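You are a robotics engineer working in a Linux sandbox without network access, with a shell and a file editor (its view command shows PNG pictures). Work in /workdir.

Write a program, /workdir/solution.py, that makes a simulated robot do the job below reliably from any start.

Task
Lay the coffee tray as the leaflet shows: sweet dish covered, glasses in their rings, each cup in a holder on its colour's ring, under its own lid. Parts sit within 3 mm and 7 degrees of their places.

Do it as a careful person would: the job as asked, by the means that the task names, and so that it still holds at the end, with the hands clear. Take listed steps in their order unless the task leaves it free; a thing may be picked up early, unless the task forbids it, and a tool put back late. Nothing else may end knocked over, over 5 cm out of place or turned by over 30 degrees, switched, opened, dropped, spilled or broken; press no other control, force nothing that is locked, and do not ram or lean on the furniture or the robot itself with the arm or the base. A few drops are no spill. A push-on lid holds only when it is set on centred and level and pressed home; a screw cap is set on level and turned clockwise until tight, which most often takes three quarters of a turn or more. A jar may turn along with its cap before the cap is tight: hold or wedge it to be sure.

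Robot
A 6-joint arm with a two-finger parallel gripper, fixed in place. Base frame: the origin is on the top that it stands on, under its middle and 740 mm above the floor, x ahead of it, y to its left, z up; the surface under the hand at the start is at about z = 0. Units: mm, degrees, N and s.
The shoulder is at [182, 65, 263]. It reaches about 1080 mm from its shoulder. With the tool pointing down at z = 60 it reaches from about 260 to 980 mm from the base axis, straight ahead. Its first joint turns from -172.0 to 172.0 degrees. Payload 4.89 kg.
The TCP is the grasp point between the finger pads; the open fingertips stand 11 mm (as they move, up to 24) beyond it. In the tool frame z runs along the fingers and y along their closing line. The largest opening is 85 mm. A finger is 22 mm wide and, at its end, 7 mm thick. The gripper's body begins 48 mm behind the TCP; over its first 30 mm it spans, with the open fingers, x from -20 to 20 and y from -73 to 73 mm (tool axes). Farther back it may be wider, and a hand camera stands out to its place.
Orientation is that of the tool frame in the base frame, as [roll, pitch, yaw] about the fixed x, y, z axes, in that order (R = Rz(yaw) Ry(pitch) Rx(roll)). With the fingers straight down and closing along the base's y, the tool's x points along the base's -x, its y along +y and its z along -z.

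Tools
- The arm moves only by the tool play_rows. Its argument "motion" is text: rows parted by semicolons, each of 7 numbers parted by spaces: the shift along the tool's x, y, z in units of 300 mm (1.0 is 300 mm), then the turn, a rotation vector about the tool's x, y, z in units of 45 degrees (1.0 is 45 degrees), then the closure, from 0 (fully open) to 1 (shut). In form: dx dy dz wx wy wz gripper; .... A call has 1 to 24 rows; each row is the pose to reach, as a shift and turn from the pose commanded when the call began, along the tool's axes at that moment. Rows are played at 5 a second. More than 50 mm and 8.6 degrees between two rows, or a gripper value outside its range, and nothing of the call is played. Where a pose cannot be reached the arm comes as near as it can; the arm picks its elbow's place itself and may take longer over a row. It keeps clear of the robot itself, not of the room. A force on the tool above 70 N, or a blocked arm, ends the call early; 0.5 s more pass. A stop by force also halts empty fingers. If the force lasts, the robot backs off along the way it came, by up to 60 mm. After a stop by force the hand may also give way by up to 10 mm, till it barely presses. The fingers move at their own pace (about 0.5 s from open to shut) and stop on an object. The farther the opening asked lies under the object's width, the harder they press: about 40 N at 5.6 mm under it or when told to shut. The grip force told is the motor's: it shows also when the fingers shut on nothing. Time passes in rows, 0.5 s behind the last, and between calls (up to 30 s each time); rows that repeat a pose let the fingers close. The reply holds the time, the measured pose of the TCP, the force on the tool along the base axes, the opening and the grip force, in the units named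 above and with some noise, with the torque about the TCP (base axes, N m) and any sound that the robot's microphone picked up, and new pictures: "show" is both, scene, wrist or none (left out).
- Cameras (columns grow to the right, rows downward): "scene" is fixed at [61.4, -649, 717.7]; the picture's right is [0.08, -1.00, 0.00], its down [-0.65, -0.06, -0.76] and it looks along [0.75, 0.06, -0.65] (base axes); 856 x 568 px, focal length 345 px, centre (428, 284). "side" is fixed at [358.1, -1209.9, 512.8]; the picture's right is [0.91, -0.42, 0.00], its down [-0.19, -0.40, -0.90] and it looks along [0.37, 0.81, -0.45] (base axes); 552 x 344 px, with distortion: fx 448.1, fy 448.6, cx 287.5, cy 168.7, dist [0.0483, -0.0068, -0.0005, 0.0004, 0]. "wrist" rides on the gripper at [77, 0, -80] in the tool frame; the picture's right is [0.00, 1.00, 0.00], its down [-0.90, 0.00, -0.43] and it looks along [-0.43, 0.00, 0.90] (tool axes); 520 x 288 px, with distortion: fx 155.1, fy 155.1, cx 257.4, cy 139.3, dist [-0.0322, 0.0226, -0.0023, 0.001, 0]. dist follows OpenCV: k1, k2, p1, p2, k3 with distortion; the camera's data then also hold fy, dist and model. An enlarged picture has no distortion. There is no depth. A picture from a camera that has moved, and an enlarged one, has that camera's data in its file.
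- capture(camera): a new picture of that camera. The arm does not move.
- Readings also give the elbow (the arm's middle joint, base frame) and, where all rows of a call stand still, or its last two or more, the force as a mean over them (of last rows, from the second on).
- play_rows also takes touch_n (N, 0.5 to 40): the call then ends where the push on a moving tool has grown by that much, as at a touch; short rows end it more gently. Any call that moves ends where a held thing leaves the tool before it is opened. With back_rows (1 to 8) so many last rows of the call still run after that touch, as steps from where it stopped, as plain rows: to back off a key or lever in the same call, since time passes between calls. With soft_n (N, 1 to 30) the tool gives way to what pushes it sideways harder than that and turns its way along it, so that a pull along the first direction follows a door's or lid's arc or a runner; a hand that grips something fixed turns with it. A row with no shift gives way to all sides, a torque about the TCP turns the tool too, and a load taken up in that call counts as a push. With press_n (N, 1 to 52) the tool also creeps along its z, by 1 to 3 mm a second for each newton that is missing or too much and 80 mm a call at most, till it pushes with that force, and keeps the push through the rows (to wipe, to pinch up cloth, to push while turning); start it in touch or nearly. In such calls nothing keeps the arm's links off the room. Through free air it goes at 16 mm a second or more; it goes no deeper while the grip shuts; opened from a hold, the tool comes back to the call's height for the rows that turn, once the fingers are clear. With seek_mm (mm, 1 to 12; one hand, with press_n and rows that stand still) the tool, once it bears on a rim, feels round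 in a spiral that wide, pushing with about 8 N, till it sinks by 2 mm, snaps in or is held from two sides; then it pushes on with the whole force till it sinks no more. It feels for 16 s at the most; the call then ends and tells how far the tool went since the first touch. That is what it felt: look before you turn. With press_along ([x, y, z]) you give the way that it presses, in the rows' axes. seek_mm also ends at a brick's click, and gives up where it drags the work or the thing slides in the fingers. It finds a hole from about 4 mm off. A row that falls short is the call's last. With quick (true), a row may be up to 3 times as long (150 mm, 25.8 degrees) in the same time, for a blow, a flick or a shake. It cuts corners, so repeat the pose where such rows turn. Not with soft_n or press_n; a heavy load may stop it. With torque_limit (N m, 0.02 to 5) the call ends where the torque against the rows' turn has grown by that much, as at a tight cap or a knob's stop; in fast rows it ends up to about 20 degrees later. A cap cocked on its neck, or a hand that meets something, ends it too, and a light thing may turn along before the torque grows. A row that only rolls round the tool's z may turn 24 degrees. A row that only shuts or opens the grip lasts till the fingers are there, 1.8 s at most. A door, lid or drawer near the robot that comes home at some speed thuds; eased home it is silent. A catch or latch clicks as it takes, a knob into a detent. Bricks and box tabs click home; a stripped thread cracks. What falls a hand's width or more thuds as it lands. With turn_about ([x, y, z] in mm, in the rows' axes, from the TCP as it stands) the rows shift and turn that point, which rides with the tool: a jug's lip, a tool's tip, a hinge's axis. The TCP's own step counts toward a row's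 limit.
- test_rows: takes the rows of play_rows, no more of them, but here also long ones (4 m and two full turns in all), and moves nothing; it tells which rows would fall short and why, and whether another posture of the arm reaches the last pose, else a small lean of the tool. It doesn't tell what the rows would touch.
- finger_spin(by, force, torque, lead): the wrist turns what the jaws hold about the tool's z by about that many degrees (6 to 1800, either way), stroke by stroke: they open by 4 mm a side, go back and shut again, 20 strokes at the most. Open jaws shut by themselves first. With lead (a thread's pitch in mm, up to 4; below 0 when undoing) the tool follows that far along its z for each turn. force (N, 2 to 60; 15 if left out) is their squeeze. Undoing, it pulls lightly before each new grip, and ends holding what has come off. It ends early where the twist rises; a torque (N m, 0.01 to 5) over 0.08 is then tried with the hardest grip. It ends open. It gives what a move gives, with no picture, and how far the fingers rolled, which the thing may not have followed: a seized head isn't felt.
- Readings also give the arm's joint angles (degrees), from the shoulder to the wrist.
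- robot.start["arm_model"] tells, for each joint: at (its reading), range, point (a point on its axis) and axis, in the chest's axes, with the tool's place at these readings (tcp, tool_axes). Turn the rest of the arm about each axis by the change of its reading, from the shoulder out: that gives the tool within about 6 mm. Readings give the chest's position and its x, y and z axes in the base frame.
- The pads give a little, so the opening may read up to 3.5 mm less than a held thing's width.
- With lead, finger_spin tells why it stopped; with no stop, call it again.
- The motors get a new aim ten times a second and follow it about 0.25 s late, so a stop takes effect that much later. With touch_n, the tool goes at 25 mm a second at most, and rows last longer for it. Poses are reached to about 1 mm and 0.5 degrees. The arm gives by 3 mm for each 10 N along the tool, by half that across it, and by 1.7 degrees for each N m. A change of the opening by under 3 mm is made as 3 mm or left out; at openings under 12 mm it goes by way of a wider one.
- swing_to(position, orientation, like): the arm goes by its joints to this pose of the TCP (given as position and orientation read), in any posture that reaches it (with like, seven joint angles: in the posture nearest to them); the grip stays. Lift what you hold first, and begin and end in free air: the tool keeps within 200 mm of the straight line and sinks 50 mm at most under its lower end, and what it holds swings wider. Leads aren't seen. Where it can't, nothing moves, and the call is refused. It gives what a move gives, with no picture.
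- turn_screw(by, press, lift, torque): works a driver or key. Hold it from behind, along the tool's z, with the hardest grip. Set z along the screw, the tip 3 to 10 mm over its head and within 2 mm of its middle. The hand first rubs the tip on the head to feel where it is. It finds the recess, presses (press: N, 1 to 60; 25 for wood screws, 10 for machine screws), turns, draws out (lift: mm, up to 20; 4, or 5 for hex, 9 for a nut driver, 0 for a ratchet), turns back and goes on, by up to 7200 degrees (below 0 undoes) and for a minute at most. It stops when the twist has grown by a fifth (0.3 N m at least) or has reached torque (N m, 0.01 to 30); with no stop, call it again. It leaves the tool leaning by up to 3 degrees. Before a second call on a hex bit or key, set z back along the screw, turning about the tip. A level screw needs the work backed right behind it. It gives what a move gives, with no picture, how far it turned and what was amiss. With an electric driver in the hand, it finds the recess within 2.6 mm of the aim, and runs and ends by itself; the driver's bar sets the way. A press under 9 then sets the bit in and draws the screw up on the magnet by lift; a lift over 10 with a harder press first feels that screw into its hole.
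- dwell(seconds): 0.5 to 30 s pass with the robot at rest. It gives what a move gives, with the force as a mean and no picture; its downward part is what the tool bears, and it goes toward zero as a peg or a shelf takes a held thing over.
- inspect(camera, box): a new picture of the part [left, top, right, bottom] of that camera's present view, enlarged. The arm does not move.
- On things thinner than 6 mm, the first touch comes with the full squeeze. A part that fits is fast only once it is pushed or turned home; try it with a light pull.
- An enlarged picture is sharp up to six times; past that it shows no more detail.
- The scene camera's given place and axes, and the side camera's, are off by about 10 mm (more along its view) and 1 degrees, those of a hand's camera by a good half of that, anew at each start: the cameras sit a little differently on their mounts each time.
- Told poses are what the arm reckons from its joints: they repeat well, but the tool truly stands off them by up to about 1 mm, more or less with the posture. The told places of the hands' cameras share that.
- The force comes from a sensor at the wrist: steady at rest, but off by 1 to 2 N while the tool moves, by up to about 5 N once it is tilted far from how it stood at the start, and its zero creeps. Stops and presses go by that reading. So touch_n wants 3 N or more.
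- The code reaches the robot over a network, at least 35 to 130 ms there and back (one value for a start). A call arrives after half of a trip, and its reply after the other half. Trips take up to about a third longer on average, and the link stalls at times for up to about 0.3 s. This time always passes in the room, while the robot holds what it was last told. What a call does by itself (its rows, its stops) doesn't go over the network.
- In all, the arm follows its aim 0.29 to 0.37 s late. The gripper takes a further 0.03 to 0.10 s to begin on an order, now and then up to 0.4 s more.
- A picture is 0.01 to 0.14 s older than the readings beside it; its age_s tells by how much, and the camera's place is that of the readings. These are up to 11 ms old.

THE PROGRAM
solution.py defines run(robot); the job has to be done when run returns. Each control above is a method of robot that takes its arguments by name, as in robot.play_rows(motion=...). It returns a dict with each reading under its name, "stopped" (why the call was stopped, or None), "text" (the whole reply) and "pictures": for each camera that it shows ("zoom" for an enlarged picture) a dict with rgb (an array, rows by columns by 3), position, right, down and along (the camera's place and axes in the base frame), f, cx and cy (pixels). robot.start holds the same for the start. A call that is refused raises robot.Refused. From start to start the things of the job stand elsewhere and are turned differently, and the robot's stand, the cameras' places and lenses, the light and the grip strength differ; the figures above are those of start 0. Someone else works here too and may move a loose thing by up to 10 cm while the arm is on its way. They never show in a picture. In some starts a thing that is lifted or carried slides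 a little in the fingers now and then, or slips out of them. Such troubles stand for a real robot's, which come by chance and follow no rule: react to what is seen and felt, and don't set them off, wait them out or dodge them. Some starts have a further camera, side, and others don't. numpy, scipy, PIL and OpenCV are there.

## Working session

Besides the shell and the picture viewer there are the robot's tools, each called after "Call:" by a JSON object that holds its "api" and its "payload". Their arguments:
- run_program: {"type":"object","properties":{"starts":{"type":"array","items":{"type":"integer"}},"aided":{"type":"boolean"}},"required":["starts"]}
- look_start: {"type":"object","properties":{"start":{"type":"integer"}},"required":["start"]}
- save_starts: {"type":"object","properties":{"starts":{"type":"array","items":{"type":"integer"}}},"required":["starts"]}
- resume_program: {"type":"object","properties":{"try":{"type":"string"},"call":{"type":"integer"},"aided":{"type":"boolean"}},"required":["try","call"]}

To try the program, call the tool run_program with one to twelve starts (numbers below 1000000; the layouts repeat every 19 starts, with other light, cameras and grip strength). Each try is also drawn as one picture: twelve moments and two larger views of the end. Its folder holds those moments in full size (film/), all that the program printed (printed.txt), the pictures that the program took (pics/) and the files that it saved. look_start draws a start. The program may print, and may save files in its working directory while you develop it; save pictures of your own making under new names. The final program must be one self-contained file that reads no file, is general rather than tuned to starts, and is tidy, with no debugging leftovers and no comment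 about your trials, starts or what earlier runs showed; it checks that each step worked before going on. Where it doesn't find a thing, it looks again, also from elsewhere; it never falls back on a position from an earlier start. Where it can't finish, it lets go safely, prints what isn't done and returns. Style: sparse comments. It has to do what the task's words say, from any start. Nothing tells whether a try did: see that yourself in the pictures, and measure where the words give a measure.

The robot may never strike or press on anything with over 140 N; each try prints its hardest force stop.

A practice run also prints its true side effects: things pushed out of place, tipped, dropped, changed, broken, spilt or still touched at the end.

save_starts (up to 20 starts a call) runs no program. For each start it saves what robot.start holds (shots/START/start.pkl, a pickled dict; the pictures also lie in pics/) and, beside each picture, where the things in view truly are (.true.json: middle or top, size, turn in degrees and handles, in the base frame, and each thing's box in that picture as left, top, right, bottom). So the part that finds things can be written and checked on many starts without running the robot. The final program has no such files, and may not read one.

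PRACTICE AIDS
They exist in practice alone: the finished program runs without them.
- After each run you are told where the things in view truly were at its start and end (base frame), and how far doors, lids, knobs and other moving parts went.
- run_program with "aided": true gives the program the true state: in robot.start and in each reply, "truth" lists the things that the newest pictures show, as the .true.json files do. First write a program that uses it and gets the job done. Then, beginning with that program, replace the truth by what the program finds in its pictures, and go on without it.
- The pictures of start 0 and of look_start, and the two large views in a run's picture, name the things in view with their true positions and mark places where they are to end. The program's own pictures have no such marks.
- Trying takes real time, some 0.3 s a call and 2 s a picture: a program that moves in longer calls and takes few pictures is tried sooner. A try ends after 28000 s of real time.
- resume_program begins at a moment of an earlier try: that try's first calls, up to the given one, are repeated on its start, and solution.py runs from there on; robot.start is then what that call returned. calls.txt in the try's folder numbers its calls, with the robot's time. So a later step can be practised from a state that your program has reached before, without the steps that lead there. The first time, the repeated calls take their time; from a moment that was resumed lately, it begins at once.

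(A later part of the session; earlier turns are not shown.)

```bash
cd /workdir; ls; wc -l src/*.py dev/*.py; cat dev/wrapper.py; cat src/a_base.py src/b_parts.py
```

```text
dev
pics
runs
shots
solution.py
src
start0
   66 src/a_base.py
  227 src/b_parts.py
  265 src/c_arm.py
  248 src/d_see.py
  220 src/e_find.py
  129 src/e_plan.py
  138 src/f_eyes.py
  357 src/g_job.py
   18 dev/cam.py
   16 dev/cover.py
   34 dev/ex.py
   42 dev/hough.py
   30 dev/kin.py
   19 dev/load.py
   12 dev/mont.py
   48 dev/rec.py
   11 dev/shown.py
   17 dev/showp.py
   11 dev/showsurvey.py
   15 dev/tfind.py
   20 dev/tplan.py
   14 dev/tshape.py
   13 dev/why.py
   12 dev/wrapper.py
 1982 total
import sys; sys.path[:0]=['/workdir/src','/workdir/dev']
import g_job
from rec import *
def run(robot):
    t=time.time()
    robot=Rec(robot); J=g_job.Job
    def make(r):
        job=J(r); instrument(job,r); return job
    g_job.Job=make
    try: g_job.run(robot)
    finally: g_job.Job=J
    print('real',round(time.time()-t))
"""Lays the coffee tray in the leaflet's order: dish, cover, glasses, holders, cups, lids."""
from collections import Counter
from contextlib import suppress
from dataclasses import dataclass, field, replace
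from functools import cached_property
from itertools import permutations, product

import cv2
import numpy as np
from scipy import ndimage
from scipy.optimize import least_squares
from scipy.spatial.distance import cdist
from scipy.spatial.transform import Rotation

X, Y, Z = np.eye(3)


def unit(v):
    return v / np.maximum(np.linalg.norm(v, axis=-1, keepdims=True), 1e-9)


def norm(v):
    return np.linalg.norm(v, axis=-1)


def dot(a, b):
    return (a * b).sum(-1)


def turn(rotvec):
    return Rotation.from_rotvec(rotvec, degrees=True).as_matrix()


def rotvec(R):
    return Rotation.from_matrix(R).as_rotvec(degrees=True)


def angle(a, b):
    return np.degrees(np.arccos(np.clip(dot(a, b), -1, 1)))


def wrap(degrees):
    return (degrees + 180) % 360 - 180


def heading(v):
    return np.degrees(np.arctan2(v[..., 1], v[..., 0]))


def compass(degrees):
    a = np.radians(degrees)
    return np.stack([np.cos(a), np.sin(a), 0 * a], -1)


def upon(axis):
    """The least turn that takes z onto this axis."""
    hinge = np.cross(Z, axis) + 1e-7 * X
    return turn(unit(hinge) * angle(Z, axis)[..., None])


def grid(*axes):
    return np.stack(np.meshgrid(*axes, indexing='ij'), -1).reshape(-1, len(axes))


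def span(half, step):
    return np.arange(-(half // step), half // step + 1) * float(step)
from a_base import *  # DEV


# ---------------------------------------------------------------- the parts

class Lathe:
    """A turned part. Its outline runs from the foot outward, up, and back to the axis.

    Each corner is (radius, height, stuff of the face that ends there); `lines` are the
    corners that show as a line, `beads` further rings. `grip` is the height at which it is
    taken and how far the fingertips may reach past that; `rests` the tilts at which it lies.
    """
    CELL, BELOW = 0.25, 60

    def __init__(self, outline, lines, grip, rests, beads=(), clear=False):
        self.rz = np.array([c[:2] for c in outline], float)
        self.stuff = [c[2] for c in outline[1:]]
        self.stuffs = sorted(set(self.stuff) - {''})
        self.lines, self.beads, self.clear, self.rests = lines, beads, clear, rests
        self.grip_z, self.grip_depth = grip
        self.radius, self.height = self.rz.max(0)
        self.normal = unit(np.diff(self.rz, axis=0))[:, ::-1] * [1, -1]
        self.outer = self.rz[:self.rz[:, 1].argmax() + 1]
        self.solid = ndimage.binary_erosion(self._fill(self.rz), iterations=2, border_value=1)
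        full = self._fill(np.vstack([self.outer, [0, self.height]]))
        gaps = ndimage.distance_transform_edt(~full) - ndimage.distance_transform_edt(full)
        self.gaps = (gaps * self.CELL).astype(np.float32)
        ring = compass(np.arange(0, 360, 30.))
        self.hull = np.vstack([ring * r + z * Z for r, z in self.outer[1:]])
        self.rim = self.rz[self.rz[:, 0].argmax()] - [.5, 0]
        self.templates = {}

    def _fill(self, rz):
        mask = np.zeros((760, 400), np.uint8)
        cv2.fillPoly(mask, [np.round((rz + [0, self.BELOW]) / self.CELL).astype(np.int32)], 1)
        return mask > 0

    def _cell(self, r, z):
        return (np.clip((z + self.BELOW) / self.CELL + .5, 0, 759).astype(int),
                np.minimum(r / self.CELL + .5, 399).astype(int))

    def gap(self, r, z):
        return self.gaps[self._cell(r, z)]

    def hides(self, points, eye, first=1.5, last=70):
        ray = points[:, None] + unit(eye - points)[:, None] * np.arange(first, last, 1.2)[:, None]
        return self.solid[self._cell(norm(ray[..., :2]), ray[..., 2])].any(1)

    def contour(self, eye, step):
        """Points and tangents of the edges that are seen from `eye`, in the part's frame."""
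        points, tangents = [], []

        def circle(r):
            return compass(np.linspace(0, 360, max(4, int(6.3 * r / step)), endpoint=False))

        for k, (r, z) in enumerate(self.rz[1:-1], 1):
            e = circle(r)
            p = e * r + z * Z
            a, b = (dot(e * n[0] + n[1] * Z, eye - p) > 0 for n in self.normal[k - 1:k + 1])
            keep = (a | self.clear) | b if k in self.lines else (a != b) & (k < len(self.outer))
            points.append(p[keep])
            tangents.append(np.cross(Z, e)[keep])
        for r, z in self.beads:
            points.append(circle(r) * r + z * Z)
            tangents.append(np.cross(Z, circle(r)))
        for a, b, n in zip(self.rz, self.rz[1:], self.normal):
            count = round(norm(b - a) / step)
            cos = (a[0] - n[1] * (eye[2] - a[1]) / n[0]) / (norm(eye[:2]) + 1e-6) if n[0] > .05 else 2
            if abs(cos) < 1 and count:
                q = a + (b - a) * ((np.arange(count) + .5) / count)[:, None]
                for e in compass(heading(eye) + np.degrees(np.arccos(cos)) * np.array([-1, 1])):
                    points.append(q[:, :1] * e + q[:, 1:] * Z)
                    tangents.append(np.tile(unit((b - a)[0] * e + (b - a)[1] * Z), (count, 1)))
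        points, tangents = np.vstack(points), np.vstack(tangents)
        keep = self.clear | ~self.hides(points, eye)
        return points[keep], tangents[keep]

    def template(self, eye):
        """A sparse contour, near enough to that from `eye`."""
        middle = self.height / 2 * Z
        slope = round(angle(unit(eye - middle), Z) / 6) * 6
        if slope not in self.templates:
            self.templates[slope] = self.contour(middle + 300 * turn(slope * Y) @ Z, 6)
        R = turn(heading(eye) * Z)
        return [a @ R.T for a in self.templates[slope]]

    def surface(self, eye, stuff):
        """Points on the faces of this stuff that are seen from `eye`."""
        points = [np.zeros((0, 3))]
        for a, b, n, s in zip(self.rz, self.rz[1:], self.normal, self.stuff):
            count = max(1, round(norm(b - a) / 3.5))
            for r, z in a + (b - a) * ((np.arange(count) + .5) / count)[:, None] if s == stuff else ():
                e = compass(np.linspace(0, 360, int(1.8 * r) + 1, endpoint=False))
                p = e * r + z * Z
                points.append(p[dot(e * n[0] + n[1] * Z, unit(eye - p)) > .15])
        points = np.vstack(points)
        return points[~self.hides(points, eye)]


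KNOB = [(3.4, 28.3, ''), (6.9, 31.3, ''), (6.9, 38.3, ''), (2.8, 42.7, ''), (1, 45.3, ''), (0, 45.5, '')]
SHAPES = {
    'dish': Lathe([(0, 0, ''), (21.1, 0, ''), (21.1, 2.7, ''), (18.7, 7, 'gold'), (24.2, 11, 'gold'),
                   (29.1, 18.5, 'gold'), (28.9, 35, 'gold'), (26.1, 35, 'gold'), (26.4, 18, 'gold'),
                   (22.7, 11.6, ''), (0, 11.6, 'white')], lines=(2, 6, 7), grip=(29, 14), rests=()),
    'cover': Lathe([(0, 0, ''), (24.5, 0, ''), (24.5, 5.9, ''), (29.3, 6, ''), (30.1, 7.2, ''), (29.2, 8.2, ''),
                    (26.6, 11.4, 'gold'), (20.6, 17.3, 'gold'), (11.8, 22.5, 'gold'), (3.9, 24.4, 'gold'), *KNOB],
                   lines=(4, 5, 7, 8, 12), grip=(35, 6.5), rests=(23, 122)),
    'glass': Lathe([(0, 0, ''), (17.4, 0, ''), (20.2, 65.3, 'glass'), (19.1, 66.4, ''), (18.2, 65.4, ''),
                    (14.7, 9, 'glass'), (0, 9, 'glass')],
                   lines=(2, 4), grip=(61, 20), rests=(87.5,), beads=[(20, 51.4)], clear=True),
    'holder': Lathe([(0, 0, ''), (18.4, 0, ''), (18.6, 3, ''), (13, 8, 'steel'), (13.3, 9, ''), (19, 13.3, ''),
                     (25.4, 27.5, ''), (27.5, 43.9, ''), (26.3, 45, ''), (24.5, 44.6, ''), (22.7, 29.3, 'steel'),
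                     (15.3, 13.3, 'steel'), (0, 13.3, 'steel')],
                    lines=(2, 7, 9, 11), grip=(42, 19), rests=(77,)),
    'cup': Lathe([(0, 0, ''), (14.8, 0, ''), (21.7, 15.7, 'paint'), (25, 47.2, 'paint'), (24, 48.1, ''),
                  (22.8, 47.3, ''), (19.2, 15.3, 'white'), (13, 3, 'white'), (0, 3, 'white')],
                 lines=(3, 5), grip=(46, 10.5), rests=(83.5, 66)),
    'lid': Lathe([(0, 0, ''), (21, 0, ''), (21.2, 5.9, ''), (26.2, 6, ''), (27, 7.4, ''), (26.2, 8.4, ''),
                  (24.3, 11.4, 'paint'), (18.9, 17.4, 'paint'), (10.9, 22.5, 'paint'), (3.9, 24.4, 'paint'), *KNOB],
                 lines=(4, 5, 12), grip=(35, 6.5), rests=(25, 124)),
}
RING_SHAPES = {f'{kind} ring': Lathe([(0, -2, ''), (r + 3.8, -2, ''), (r + 3.8, -.2, ''), (r + 3.1, 3.6, ''),
                                      (r + 1.4, 3.7, ''), (r, -.2, ''), (0, -.2, '')],
                                     lines=(2, 3, 4, 5), grip=(0, 0), rests=())
               for kind, r in (('dish', 21.7), ('glass', 18.2), ('holder', 19.2))}
# A hue is (log red/green, log green/blue).
PAINTS = {'blue': np.array([-.27, -.5]), 'red': np.array([1., .18]),
          'green': np.array([-.5, .45]), 'yellow': np.array([.24, .95])}
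GOLD, GREY, WOOD = np.array([(.32, .68), (.1, .13), (.3, .3)])
SET = [('dish', ''), ('cover', '')] + [('glass', '')] * 4 + [('holder', '')] * 4 + list(product(('cup', 'lid'), PAINTS))


@dataclass(eq=False)
class Part:
    kind: str
    foot: np.ndarray
    axis: np.ndarray
    colour: str = ''
    match: float = 0.

    @property
    def shape(self):
        return SHAPES.get(self.kind) or RING_SHAPES[self.kind]

    @property
    def name(self):
        return f'{self.colour} {self.kind}'.strip()

    @property
    def middle(self):
        return self.at(self.shape.height / 2)

    @property
    def tilt(self):
        return angle(self.axis, Z)

    @property
    def frame(self):
        return Pose(self.foot, upon(self.axis))

    @property
    def hull(self):
        return self.frame.world(self.shape.hull)

    def at(self, height):
        return self.foot + height * self.axis

    def gap(self, points):
        z = (points - self.foot) @ self.axis
        return self.shape.gap(norm(points - self.foot - z[..., None] * self.axis), z)

    def within(self, frame):
        return self.carried(frame, ORIGIN)

    def placed(self, frame):
        return self.carried(ORIGIN, frame)

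    def carried(self, source, target):
        """This part, moved as a hand that goes from one pose to the other would move it."""
        R = target.R @ source.R.T
        return replace(self, foot=target.p + R @ (self.foot - source.p), axis=R @ self.axis)


@dataclass(eq=False)
class Pose:
    """One pose, or a stack of them."""
    p: np.ndarray
    R: np.ndarray

    @staticmethod
    def level(p, yaw):
        return Pose(np.array(p, float), turn(yaw * Z))

    @staticmethod
    def join(poses):
        return Pose(np.vstack([a.p for a in poses]), np.vstack([a.R.reshape(-1, 3, 3) for a in poses]))

    def __getitem__(self, k):
        return Pose(self.p[k], self.R[k])

    def __len__(self):
        return len(self.p)

    def world(self, local):
        if self.p.ndim == 1:
            return self.p + np.asarray(local) @ self.R.T
        return self.p[:, None] + local @ self.R.transpose(0, 2, 1)

    def local(self, points):
        return (points - self.p) @ self.R

    def shifted(self, by):
        return Pose(self.p + by, self.R)

    def backed(self, by):
        return self.shifted(-by * self.R[..., 2])


ORIGIN = Pose(np.zeros(3), np.eye(3))
# The tray's frame lies in the middle of its floor, y toward the row of glasses.
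BOARD_Z, TRAY_Z, RING_Z = 12., 16., .5
RINGS = np.array([(u, v, RING_Z) for v in (-63., 70.8) for u in (-112.3, -37.4, 37.4, 112.3)] + [(0, 6.6, RING_Z)])
RING_RADII = [21.2] * 4 + [19.9] * 4 + [23.4]
TRAY_HALF, BOARD_HALF = np.array([160., 110.]), np.array([428., 162.])
BOARD = np.c_[BOARD_HALF * [(1, 1), (-1, 1), (-1, -1), (1, -1)], [BOARD_Z] * 4]
# The leaflet's frame lies in the middle of its lower edge, y toward its back.
LEAFLET = np.array([(-210, 0, 0), (210, 0, 0), (210, 149, 258), (-210, 149, 258)], float)
```

```bash
cd /workdir; cat src/c_arm.py src/d_see.py
```

```text
from b_parts import *  # DEV


# ---------------------------------------------------------------- the arm

SHOULDER = np.array([60., 0, 263])
UPPER_ARM, FOREARM, SIDESTEP, WRIST, HAND = 425., 392., 134., 100., 242.
JOINTS_FROM = np.array([-165, -88, 20, -55, 28, -168])
JOINTS_TO = np.array([165, 105, 155, 215, 152, 168])
OPENING = 85.
DOWN = np.diag([-1., 1, -1])
ROW_MM, ROW_DEG = 45., 8.
OVER_LOOSE = 86.  # fingers and load travel above the tallest loose part, as things may have been moved


def hand_pose(yaw, lean):
    """Fingers down, leaning toward `yaw`; the camera is on the side away from `yaw`."""
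    return turn(np.multiply.outer(yaw, Z)) @ turn(np.multiply.outer(lean, -Y)) @ DOWN


def fingertip(opening):
    return np.sqrt(57.5 ** 2 - (opening / 2 - 5.5) ** 2) - 33


def solve_arm(poses):
    """Joint angles for a stack of tool poses, and balls (centres, radii) round the arm's links."""
    z = poses.R[..., 2]
    hub = poses.p - HAND * z
    w = hub - SHOULDER
    q1 = heading(w) - np.degrees(np.arcsin(np.minimum(SIDESTEP / norm(w[:, :2]), 1)))
    ahead, left = compass(q1), compass(q1 + 90)
    link = unit(np.cross(z, left))
    wrist = hub - WRIST * link - SIDESTEP * left
    a, b = dot(wrist - SHOULDER, ahead), wrist[:, 2] - SHOULDER[2]
    q3 = np.arccos(np.clip((a * a + b * b - UPPER_ARM ** 2 - FOREARM ** 2) / (2 * UPPER_ARM * FOREARM), -1, 1))
    q2 = np.arctan2(a, b) - np.arctan2(FOREARM * np.sin(q3), UPPER_ARM + FOREARM * np.cos(q3))
    q4 = (q2 + q3 - np.arctan2(-link[:, 2], dot(link, ahead)) + 1.4) % (2 * np.pi) - 1.4
    q6 = np.arctan2(dot(link, poses.R[..., 1]), -dot(link, poses.R[..., 0]))
    joints = np.c_[q1, np.degrees(np.c_[q2, q3, q4]), angle(z, left), np.degrees(q6)]
    elbow = SHOULDER + UPPER_ARM * (np.sin(q2)[:, None] * ahead + np.cos(q2)[:, None] * Z)
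    balls = [(SHOULDER + t * (elbow - SHOULDER) + 138 * left, 56) for t in (.4, .55, .7, .85)]
    balls += [(elbow + s * left, 64) for s in (0, 85, 165)]
    balls += [(elbow + t * (wrist - elbow) + 7 * left, 46) for t in np.arange(.1, 1, .1)]
    balls += [(wrist + s * left, 48) for s in (-22, 30, 82, 134)]
    balls += [(hub - s * link, 50) for s in (130, 60, 0)] + [(hub + s * z, 47) for s in (-28, 40, 88)]
    return joints, np.stack([c for c, _ in balls], 1), np.array([r for _, r in balls], float)


def reachable(joints):
    return ((joints > JOINTS_FROM) & (joints < JOINTS_TO)).all(-1)


def finger_points(opening):
    half, tip = opening / 2, fingertip(opening)
    return np.array([(x, s * (half + y), tip - z) for x in (-11, -5.5, 0, 5.5, 11) for s in (-1, 1)
                     for y, z in ((0, 0), (7, 0), (0, 8), (8, 12), (0, 18), (11, 24), (0, 36), (16, 34))])


def hand_balls(opening):
    half, tip = opening / 2, fingertip(opening)
    balls = [(x, s * (half + y), tip - z, r) for x in (-7, 7) for s in (-1, 1)
             for y, z, r in ((10, 45, 9), (24, 51, 9))]
    balls += [(x, y, -64, 16) for x in (-5, 5) for y in (-57, -30, 0, 30, 57)]
    balls += [(0, y, -88, 22) for y in (-45, 45)] + [(0, 0, -95, 40), (0, 0, -128, 46)]
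    balls += [(82, 0, -92, 30), (58, 0, -112, 22)]
    balls = np.array(balls, float)
    return balls[:, :3], balls[:, 3]


def hand_blocks(opening):
    """Convex pieces of the gripper, as far as it shows in the hand's camera."""
    half, tip = opening / 2, fingertip(opening)
    pieces = [[(12, half - 1, tip + 1), (12, half + 9, tip + 1), (12, half - 1, tip - 40), (14, half + 18, tip - 38)],
              [(20, half, tip - 38), (20, half + 33, tip - 44), (20, 75, -85), (20, 6, -62)],
              [(22, 0, -47), (22, 30, -47), (38, 0, -85), (38, 38, -85)]]
    return [np.array([(x * sx, y * sy, z) for x, y, z in piece for sx in (-1, 1)])
            for piece in pieces for sy in (-1, 1)]


def sweep(a, b, swing=None, mm=ROW_MM, degrees=ROW_DEG):
    """Poses along the straight way from a to b, turning by `swing` about the vertical."""
    if swing is None:
        swing = wrap(heading(b.R[:, 1]) - heading(a.R[:, 1]))
    rest = rotvec(a.R.T @ turn(-swing * Z) @ b.R)
    count = max(1, int(np.ceil(max(norm(b.p - a.p) / mm, (abs(swing) + norm(rest)) / degrees))))
    t = np.arange(1, count + 1)[:, None] / count
    return Pose(a.p + t * (b.p - a.p), turn(t * swing * Z) @ a.R @ turn(t * rest))


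def swing_within_range(a, b):
    """The turn about the vertical from a to b that doesn't run the last joint into its stop."""
    joints = solve_arm(Pose.join([a, b]))[0]
    rough = (joints[1, 0] - joints[0, 0]) - (joints[1, 5] - joints[0, 5])
    return rough + wrap(heading(b.R[:, 1]) - heading(a.R[:, 1]) - rough)


@dataclass
class Room:
    """What is known to be in the way: table, board, tray, leaflet and the parts."""
    tray: Pose = None
    board: Pose = None
    leaflet: Pose = None
    parts: list = field(default_factory=list)

    @staticmethod
    def outside(frame, half, points):
        d = abs(frame.local(points)[..., :2]) - half
        return norm(np.maximum(d, 0)) + np.minimum(d.max(-1), 0)

    def floor(self, points):
        on_board = self.outside(self.board, BOARD_HALF, points) < 0
        return np.where(self.outside(self.tray, TRAY_HALF, points) < 0, self.tray.p[2], BOARD_Z * on_board)

    def fixed_gap(self, points):
        z = points[..., 2]

        def block(outside, top):
            return np.where(outside > 0, np.hypot(outside, np.maximum(z - top, 0)), z - top)

        gap = np.minimum(z, block(norm(points[..., :2]) - 250, 50))
        if self.board:
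            gap = np.minimum(gap, block(self.outside(self.board, BOARD_HALF, points), BOARD_Z))
        if self.tray:
            outside = self.outside(self.tray, TRAY_HALF, points)
            gap = np.minimum(gap, block(outside, self.tray.p[2] + 3))
            gap = np.minimum(gap, block(abs(outside + 4) - 4, self.tray.p[2] + 10))
        if self.leaflet:
            u, v, h = np.moveaxis(self.leaflet.local(points), -1, 0)
            half, depth, top = LEAFLET[2]
            front = (h * depth - v * top) / np.hypot(depth, top)
            section = np.maximum.reduce([front, h - top, v - depth - 25, -v])
            beside = abs(u) - half
            gap = np.minimum(gap, np.where(beside > 0, np.hypot(beside, np.maximum(section, 0)), section) - 6)
        return gap

    def changed(self, without=None, adding=None):
        return replace(self, parts=[p for p in self.parts + [adding] if p and p is not without])

    def gap(self, points):
        gap = self.fixed_gap(points)
        low = points[..., 2] < 200
        points, gaps = points[low], gap[low]
        for part in self.parts:
            near = (abs(points - part.middle) < 90).all(-1)
            gaps[near] = np.minimum(gaps[near], part.gap(points[near]))
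        gap[low] = gaps
        return gap

    def clearance(self, poses, opening, load=None):
        """For each pose the least gap between the robot (and its load) and the room; -99 out of reach."""
        joints, links, radii = solve_arm(poses)
        ok = reachable(joints)
        result = np.full(len(poses), -99.)
        if ok.any():
            poses, links = poses[ok], links[ok]
            centres, sizes = hand_balls(opening)
            hand = poses.world(centres)
            points = finger_points(opening) if load is None else np.vstack([finger_points(opening), load])
            own = norm(hand[:, :, None] - links[:, None, 4:16]) - sizes[:, None] - radii[4:16]
            column = norm(hand[..., :2] - SHOULDER[:2]) - sizes - 190
            result[ok] = np.minimum.reduce([
                (self.gap(links) - radii).min(1) - 8, (self.gap(hand) - sizes).min(1) - 2,
                self.gap(poses.world(points)).min(1), own.min((1, 2)) - 10, column.min(1)])
        return result

    def passable(self, corners, opening, load=None, margin=12.):
        """Whether the way through these poses is clear; near its ends it may be as tight as they are."""
        way = Pose.join([corners[0]] + [sweep(a, b, swing_within_range(a, b), 14, 5)
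                                        for a, b in zip(corners, corners[1:])])
        joints = solve_arm(way)[0]
        if not reachable(joints[1:]).all() or abs(np.diff(joints, axis=0)).max() > 25:
            return False
        gaps = self.clearance(way, opening, load)
        needed = np.minimum.reduce([np.full(len(way), margin),
                                    gaps[0] - 1.5 + .1 * np.maximum(norm(way.p - way.p[0]) - 30, 0),
                                    gaps[-1] - 1.5 + .1 * np.maximum(norm(way.p - way.p[-1]) - 30, 0)])
        return gaps[-1] > 0 and (gaps >= needed).all()

    def route(self, start, goal, opening, load=None):
        """Corners of a clear way from start to goal, or None."""
        def lifted(pose, height):
            return pose.shifted(max(0, height - pose.p[2]) * Z)

        def detours():
            low = finger_points(opening) if load is None else np.vstack([finger_points(opening), load])
            if norm((goal.p - start.p)[:2]) > 70:
                yield [lifted(a, a.p[2] + OVER_LOOSE - a.world(low)[:, 2].min()) for a in (start, goal)]
            else:
                yield []
            level = max(start.p[2], goal.p[2], 130)
            for rise in (0, 30, 70):
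                yield [lifted(start, level + rise), lifted(goal, level + rise)]
            yield []
            rng = np.random.default_rng(0)
            for k in range(160):
                p = (start.p + goal.p) / 2 + rng.normal(size=3) * [1, 1, 0] * (60 + k)
                p[2] = rng.uniform(min(level, 200), max(level, 160) + 20 + 2 * k)
                ends = [lifted(a, a.p[2] + rng.choice([0, 40, 120, 250])) for a in (start, goal)]
                via = sweep(start, goal, swing_within_range(start, goal), 14, 5).R
                R = hand_pose(heading(p) + rng.uniform(-70, 70), 0.) if k % 3 == 2 and load is None \
                    else via[rng.integers(len(via))]
                yield [ends[0], Pose(p, R), ends[1]]

        for middle in detours():
            corners = [start]
            for pose in middle + [goal]:
                if pose is goal or min(norm(pose.p - goal.p), norm(pose.p - corners[-1].p)) > 1:
                    corners.append(pose)
            if self.passable(corners, opening, load):
                return corners
        return None


class Trouble(Exception):
    """A step didn't go as planned; the job looks again and retries."""


class Arm:
    def __init__(self, robot):
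        self.robot = robot
        self.reading = robot.start
        self.aim = self.pose
        self.opening = self.width

    @property
    def pose(self):
        R = Rotation.from_euler('xyz', self.reading['orientation'], degrees=True).as_matrix()
        return Pose(np.array(self.reading['position'], float), R)

    @property
    def width(self):
        return self.reading['grip_width']

    def play(self, poses, **options):
        """Plays the poses as rows. Returns why the arm stopped early, or None."""
        closure = np.clip(1 - self.opening / OPENING, 0, 1)
        for first in range(0, len(poses), 24):
            rows = poses[first:first + 24]
            table = np.c_[self.aim.local(rows.p) / 300, rotvec(self.aim.R.T @ rows.R) / 45, [closure] * len(rows)]
            motion = ';'.join(' '.join(f'{v:.6f}' for v in row) for row in table)
            self.reading = self.robot.play_rows(motion=motion, **options)
            self.aim, stopped = rows[-1], self.reading['stopped']
            miss = max(norm(self.pose.p - self.aim.p) / 2.5, norm(rotvec(self.pose.R.T @ self.aim.R)))
            if stopped or miss > 1:
                self.aim = self.pose
            if stopped or miss > 3:
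                return stopped or 'the arm fell short'
        return None

    def follow(self, corners, mm=ROW_MM):
        rows = []
        for a, b in zip([self.aim] + corners, corners):
            rows += [sweep(a, b, swing_within_range(a, b), mm), b]
        stopped = self.play(Pose.join(rows))
        if stopped:
            raise Trouble(stopped)

    def feel(self, legs, force):
        """Goes along the legs, each (goal, mm a row), till it touches something. Returns why it stopped."""
        starts = [self.aim] + [goal for goal, _ in legs]
        return self.play(Pose.join([sweep(a, b, mm=mm) for a, (b, mm) in zip(starts, legs)]), touch_n=force)

    def grip(self, opening):
        self.opening = float(np.clip(opening, 0, OPENING))
        self.play(Pose.join([self.aim] * 3))
from c_arm import *  # DEV


# ---------------------------------------------------------------- pictures

def edge_field(log_image, soft=.04):
    """Per pixel a vector at twice the edge's normal angle, of length up to 1 by its contrast."""
    smooth = cv2.GaussianBlur(log_image, (0, 0), .8)
    gx, gy = cv2.Sobel(smooth, cv2.CV_32F, 1, 0) / 8, cv2.Sobel(smooth, cv2.CV_32F, 0, 1) / 8
    doubled = np.dstack([dot(gx, gx) - dot(gy, gy), 2 * dot(gx, gy)])
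    strength = np.sqrt(norm(doubled)) + 1e-6
    return doubled / (strength * (strength + soft))[..., None]


def edge_code(tangent):
    x, y = np.moveaxis(unit(tangent), -1, 0)
    return np.stack([y * y - x * x, -2 * x * y], -1)


def sample(image, pixels):
    count = pixels.size // 2
    flat = np.zeros((count // 512 + 1, 512, 2), np.float32)
    flat.reshape(-1, 2)[:count] = pixels.reshape(-1, 2)
    out = cv2.remap(image, flat, None, cv2.INTER_LINEAR).reshape((-1,) + image.shape[2:])
    return out[:count].reshape(pixels.shape[:-1] + image.shape[2:])


class View:
    """A picture without distortion. `mount` corrects its camera's told place: shift and turn in its axes."""

    def __init__(self, picture, mount=np.zeros(6), hand=None, opening=OPENING):
        self.rgb = picture['rgb']
        self.log = np.log(self.rgb.astype(np.float32) + 20)
        self.told = Pose(np.array(picture['position'], float),
                         np.array([picture['right'], picture['down'], picture['along']], float).T)
        self.f, self.centre = picture['f'], np.array([picture['cx'], picture['cy']]) - .5
        self.hand, self.opening = hand, opening
        self.set_mount(mount)

    def set_mount(self, mount):
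        self.camera = Pose(self.told.world(mount[:3]), self.told.R @ turn(mount[3:]))
        self.eye = self.camera.p
        self._free, self._edges = None, {}

    def pixels(self, points):
        d = self.camera.local(points)
        return d[..., :2] / np.maximum(d[..., 2:], 5) * self.f + self.centre

    def scale(self, point):
        return self.f / max(self.camera.local(point)[2], 20)

    @property
    def free(self):
        """1 where the gripper doesn't block the view."""
        if self._free is None:
            self._free = np.ones(self.rgb.shape[:2], np.float32)
            for block in hand_blocks(self.opening) if self.hand else ():
                corners = np.clip(self.pixels(self.hand.world(block)), -3e4, 3e4).astype(np.int32)
                cv2.fillConvexPoly(self._free, cv2.convexHull(corners), 0)
        return self._free

    def shows(self, points):
        return sample(self.free, self.pixels(points)) > .9

    def hues(self, points):
        return -np.diff(sample(self.log, self.pixels(points)))

    def edges(self, blur=0.):
        level = int(round(2 * np.log2(blur))) if blur > .6 else None
        if level not in self._edges:
            self._edges[level] = edge_field(self.log) * self.free[..., None] if level is None \
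                else cv2.GaussianBlur(self.edges(), (0, 0), 2 ** (level / 2))
        return self._edges[level]

    @cached_property
    def soft_hues(self):
        return cv2.GaussianBlur(-np.diff(self.log), (0, 0), self.f / 70)

    def on_plane(self, points):
        """The edge field of the picture as laid onto a level grid of points, and what it shows of them."""
        pixels = self.pixels(points)
        step = norm(points[0, 1] - points[0, 0]) * self.scale(points.mean((0, 1)))
        image = cv2.GaussianBlur(self.log, (0, 0), step / 2.5) if step > 1.5 else self.log
        shown = cv2.erode((sample(self.free, pixels) > .99).astype(np.float32), np.ones((5, 5), np.uint8))
        return edge_field(sample(image, pixels)) * shown[..., None], shown


def plane(frame, half, step, z):
    u, v = np.meshgrid(span(half[0], step), span(half[1], step))
    points = frame.world(np.dstack([u, v, 0 * u]))
    points[..., 2] = z
    return points


def circle_votes(edges, shown, radius, width):
    """For each pixel how well a circle round it lies on edges, and how much of that circle shows."""
    reach = int(radius + 3 * width)
    x, y = np.meshgrid(span(reach, 1), span(reach, 1))
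    band = np.exp(-.5 * ((np.hypot(x, y) - radius) / width) ** 2)
    band = (band / band.sum()).astype(np.float32)
    code = edge_code(np.dstack([-y, x])).astype(np.float32)
    votes = sum(cv2.filter2D(edges[..., k], -1, band * code[..., k], borderType=cv2.BORDER_CONSTANT) for k in (0, 1))
    return votes, cv2.filter2D(shown, -1, band, borderType=cv2.BORDER_CONSTANT)


def climb(score, spread, rounds=9, tries=160):
    """The offsets that score best, by drawing ever closer round the best draws. `score(offsets, closeness)`."""
    rng = np.random.default_rng(1)
    spread = np.array(spread, float)
    mean, sigma = np.zeros(len(spread)), spread.copy()
    for _ in range(rounds):
        draws = rng.normal(size=(tries // 2, len(spread))) * sigma
        draws = mean + np.vstack([draws, -draws])
        best = draws[np.argsort(-score(draws, sigma))[:tries // 8]]
        mean, sigma = best.mean(0), .35 * sigma + .65 * best.std(0)
    return mean


# ---------------------------------------------------------------- tray, board and leaflet

def search_tray(views, centre, half):
    """The best place for the pattern of rings within `half` of `centre`, and its score."""
    step = 2.
    points = plane(Pose.level(centre, 0), (half, half), step, TRAY_Z + RING_Z)
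    votes, seen = np.sum([circle_votes(*view.on_plane(points), 21 / step, 1.) for view in views], 0)
    votes = ndimage.maximum_filter(np.minimum(votes / np.maximum(seen, 1), .6), 3)
    padded = np.pad(votes, 80)
    best = (-1, None)
    for yaw, size in product(range(0, 360, 3), (.96, 1., 1.04)):
        shifts = np.round(RINGS @ turn(yaw * Z).T * size / step).astype(int) + 80
        total = sum(padded[j:j + votes.shape[0], i:i + votes.shape[1]] for i, j, _ in shifts) / len(RINGS)
        if total.max() > best[0]:
            best = (total.max(), Pose.level(points.reshape(-1, 3)[total.argmax()] - RING_Z * Z, yaw))
    return best


def ring_centre(view, centre, radius, painted):
    """Where the ring that is expected round `centre` lies, by its ridge; None if that isn't clear."""
    spokes, along = compass(np.arange(0, 360, 4.)), np.linspace(-5, 5, 31)
    design = np.c_[spokes[:, :2], np.ones(len(spokes))]
    for _ in range(5):
        pixels = view.pixels(centre + spokes[:, None] * (radius + along)[:, None])
        if sample(view.free, pixels).min() < .9:
            return None
        cuts = sample(view.log, pixels)
        inner, outer = cuts[:, :3].mean(1, keepdims=True), cuts[:, -3:].mean(1, keepdims=True)
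        cuts = cuts - inner - (outer - inner) * (.5 + along / 10)[:, None]
        ridge = norm(cuts - .8 * painted * cuts.mean(2, keepdims=True))
        ridge = np.maximum(ridge - .3 * ridge.max(1, keepdims=True), 1e-9)
        offsets, weights = ridge @ along / ridge.sum(1), np.ones(len(spokes))
        for _ in range(4):
            fit = np.linalg.lstsq(design * weights[:, None], offsets * weights, rcond=None)[0]
            misses = offsets - design @ fit
            weights = 1 / np.hypot(1, misses / .4)
        centre = centre + [fit[0], fit[1], 0]
    return centre if np.median(abs(misses)) < .42 and abs(fit[2]) < 1.2 else None


def align_tray(view, tray, spread):
    """The tray's frame, moved so that its rings lie on edges of this view."""
    spokes = compass(np.arange(0, 360, 15.))
    points = np.vstack([c + r * spokes for c, r in zip(RINGS, RING_RADII)])
    pixels = view.pixels(tray.world(points))
    code = edge_code(view.pixels(tray.world(points + .1 * np.tile(np.cross(Z, spokes), (len(RINGS), 1)))) - pixels)

    def moved(q):
        return Pose(tray.p + q[..., :3], turn(q[..., 3:] * Z) @ tray.R)

    def score(q, sigma):
        edges = view.edges(np.clip(sigma[0] * .5, 1.2, 3) * view.scale(tray.p))
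        return dot(sample(edges, view.pixels(moved(q).world(points))), code).sum(1)

    return moved(climb(score, spread, tries=800))


def sight_rings(view, tray, among=range(len(RINGS))):
    """(view, ring number, pixel) for each ring that is clearly seen."""
    found = [(k, ring_centre(view, tray.world(RINGS[k]), RING_RADII[k], k < 4)) for k in among]
    return [(view, k, view.pixels(c)) for k, c in found if c is not None]


def adjust(sightings, tray, mount):
    """The tray's frame and the hand camera's mount that fit the sighted rings, and the typical miss in mm."""
    views = list({id(view): view for view, _, _ in sightings}.values())

    def misses(q):
        for view in views:
            view.set_mount(q[4:])
        rings = Pose.level(q[:3], q[3]).world(RINGS)
        seen = [(view.pixels(rings[k]) - pixel) / view.scale(rings[k]) * (1 if k < 4 else .6)
                for view, k, pixel in sightings]
        return np.concatenate(seen + [[.4 * (q[2] - TRAY_Z)], .3 * q[4:] / [7, 7, 12, .8, .8, .8]])

    q = least_squares(misses, np.r_[tray.p, heading(tray.R[:, 0]), mount], loss='soft_l1', f_scale=.4).x
    return Pose.level(q[:3], q[3]), q[4:], np.median(abs(misses(q)[:-7]))


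def ring_paints(views, tray):
    """For each of the eight outer rings its colour against the tray's floor, as logarithms."""
    spokes = compass(np.arange(0, 360, 6.))
    paints = []
    for centre, radius in zip(RINGS[:8], RING_RADII):
        ring, floor = (tray.world(centre + r * spokes) for r in (radius, radius - 7))
        steps = [(sample(v.log, v.pixels(ring)) - sample(v.log, v.pixels(floor)))[v.shows(ring)] for v in views]
        steps = np.vstack(steps + [np.zeros(3)])
        paints.append(np.median(steps - steps.mean(1, keepdims=True), 0))
    return np.array(paints)


def line_support(views, starts, ends, blur, count=24):
    """How well sets of straight lines (..., lines, 3) lie on edges, as a mean over the views."""
    along = np.linspace(.02, .98, count)[:, None]
    total = 0
    for view in views:
        points = starts[..., None, :] + (ends - starts)[..., None, :] * along
        pixels = view.pixels(points)
        code = edge_code(view.pixels(points + .001 * (ends - starts)[..., None, :]) - pixels)
        total = total + dot(sample(view.edges(blur), pixels), code).mean((-1, -2))
    return total / len(views)


def search_leaflet(views, tray):
    """The leaflet's frame, from its outline in several views, and its score."""
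    def frames(q):
        return Pose(tray.world(q * [1, 1, 0]) * [1, 1, 0], turn(q[:, 2:] * Z) @ tray.R)

    def score(q, blur):
        corners = frames(q).world(LEAFLET)
        return line_support(views, corners, np.roll(corners, 1, 1), blur, 14)

    coarse = grid(span(330, 14), np.arange(120, 420, 10.), span(36, 4))
    rough = np.concatenate([score(q, 3.) for q in np.array_split(coarse, 12)])
    fine = np.array([q + climb(lambda d, sigma: score(q + d, sigma[0] / 4), (9, 7, 2.5))
                     for q in coarse[np.argsort(-rough)[:12]]])
    scores = score(fine, 0)
    return scores.max(), frames(fine)[scores.argmax()]


def search_board(views, tray):
    """The frame of the board that the tray stands on, from its four edges."""
    def score(q, blur):
        corners = Pose(tray.world(q * [1, 1, 0]) * [1, 1, 0], turn(q[:, 2:] * Z) @ tray.R).world(BOARD)
        return line_support(views, corners, np.roll(corners, 1, 1), blur, 60)

    coarse = grid(span(60, 4), span(52, 4), [0])
    q = coarse[score(coarse, 3.).argmax()]
    q = q + climb(lambda d, sigma: score(q + d, sigma[0]), (3, 3, .5), 5, 64)
    return Pose(tray.world(q * [1, 1, 0]) * [1, 1, 0], turn(q[2] * Z) @ tray.R)
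```

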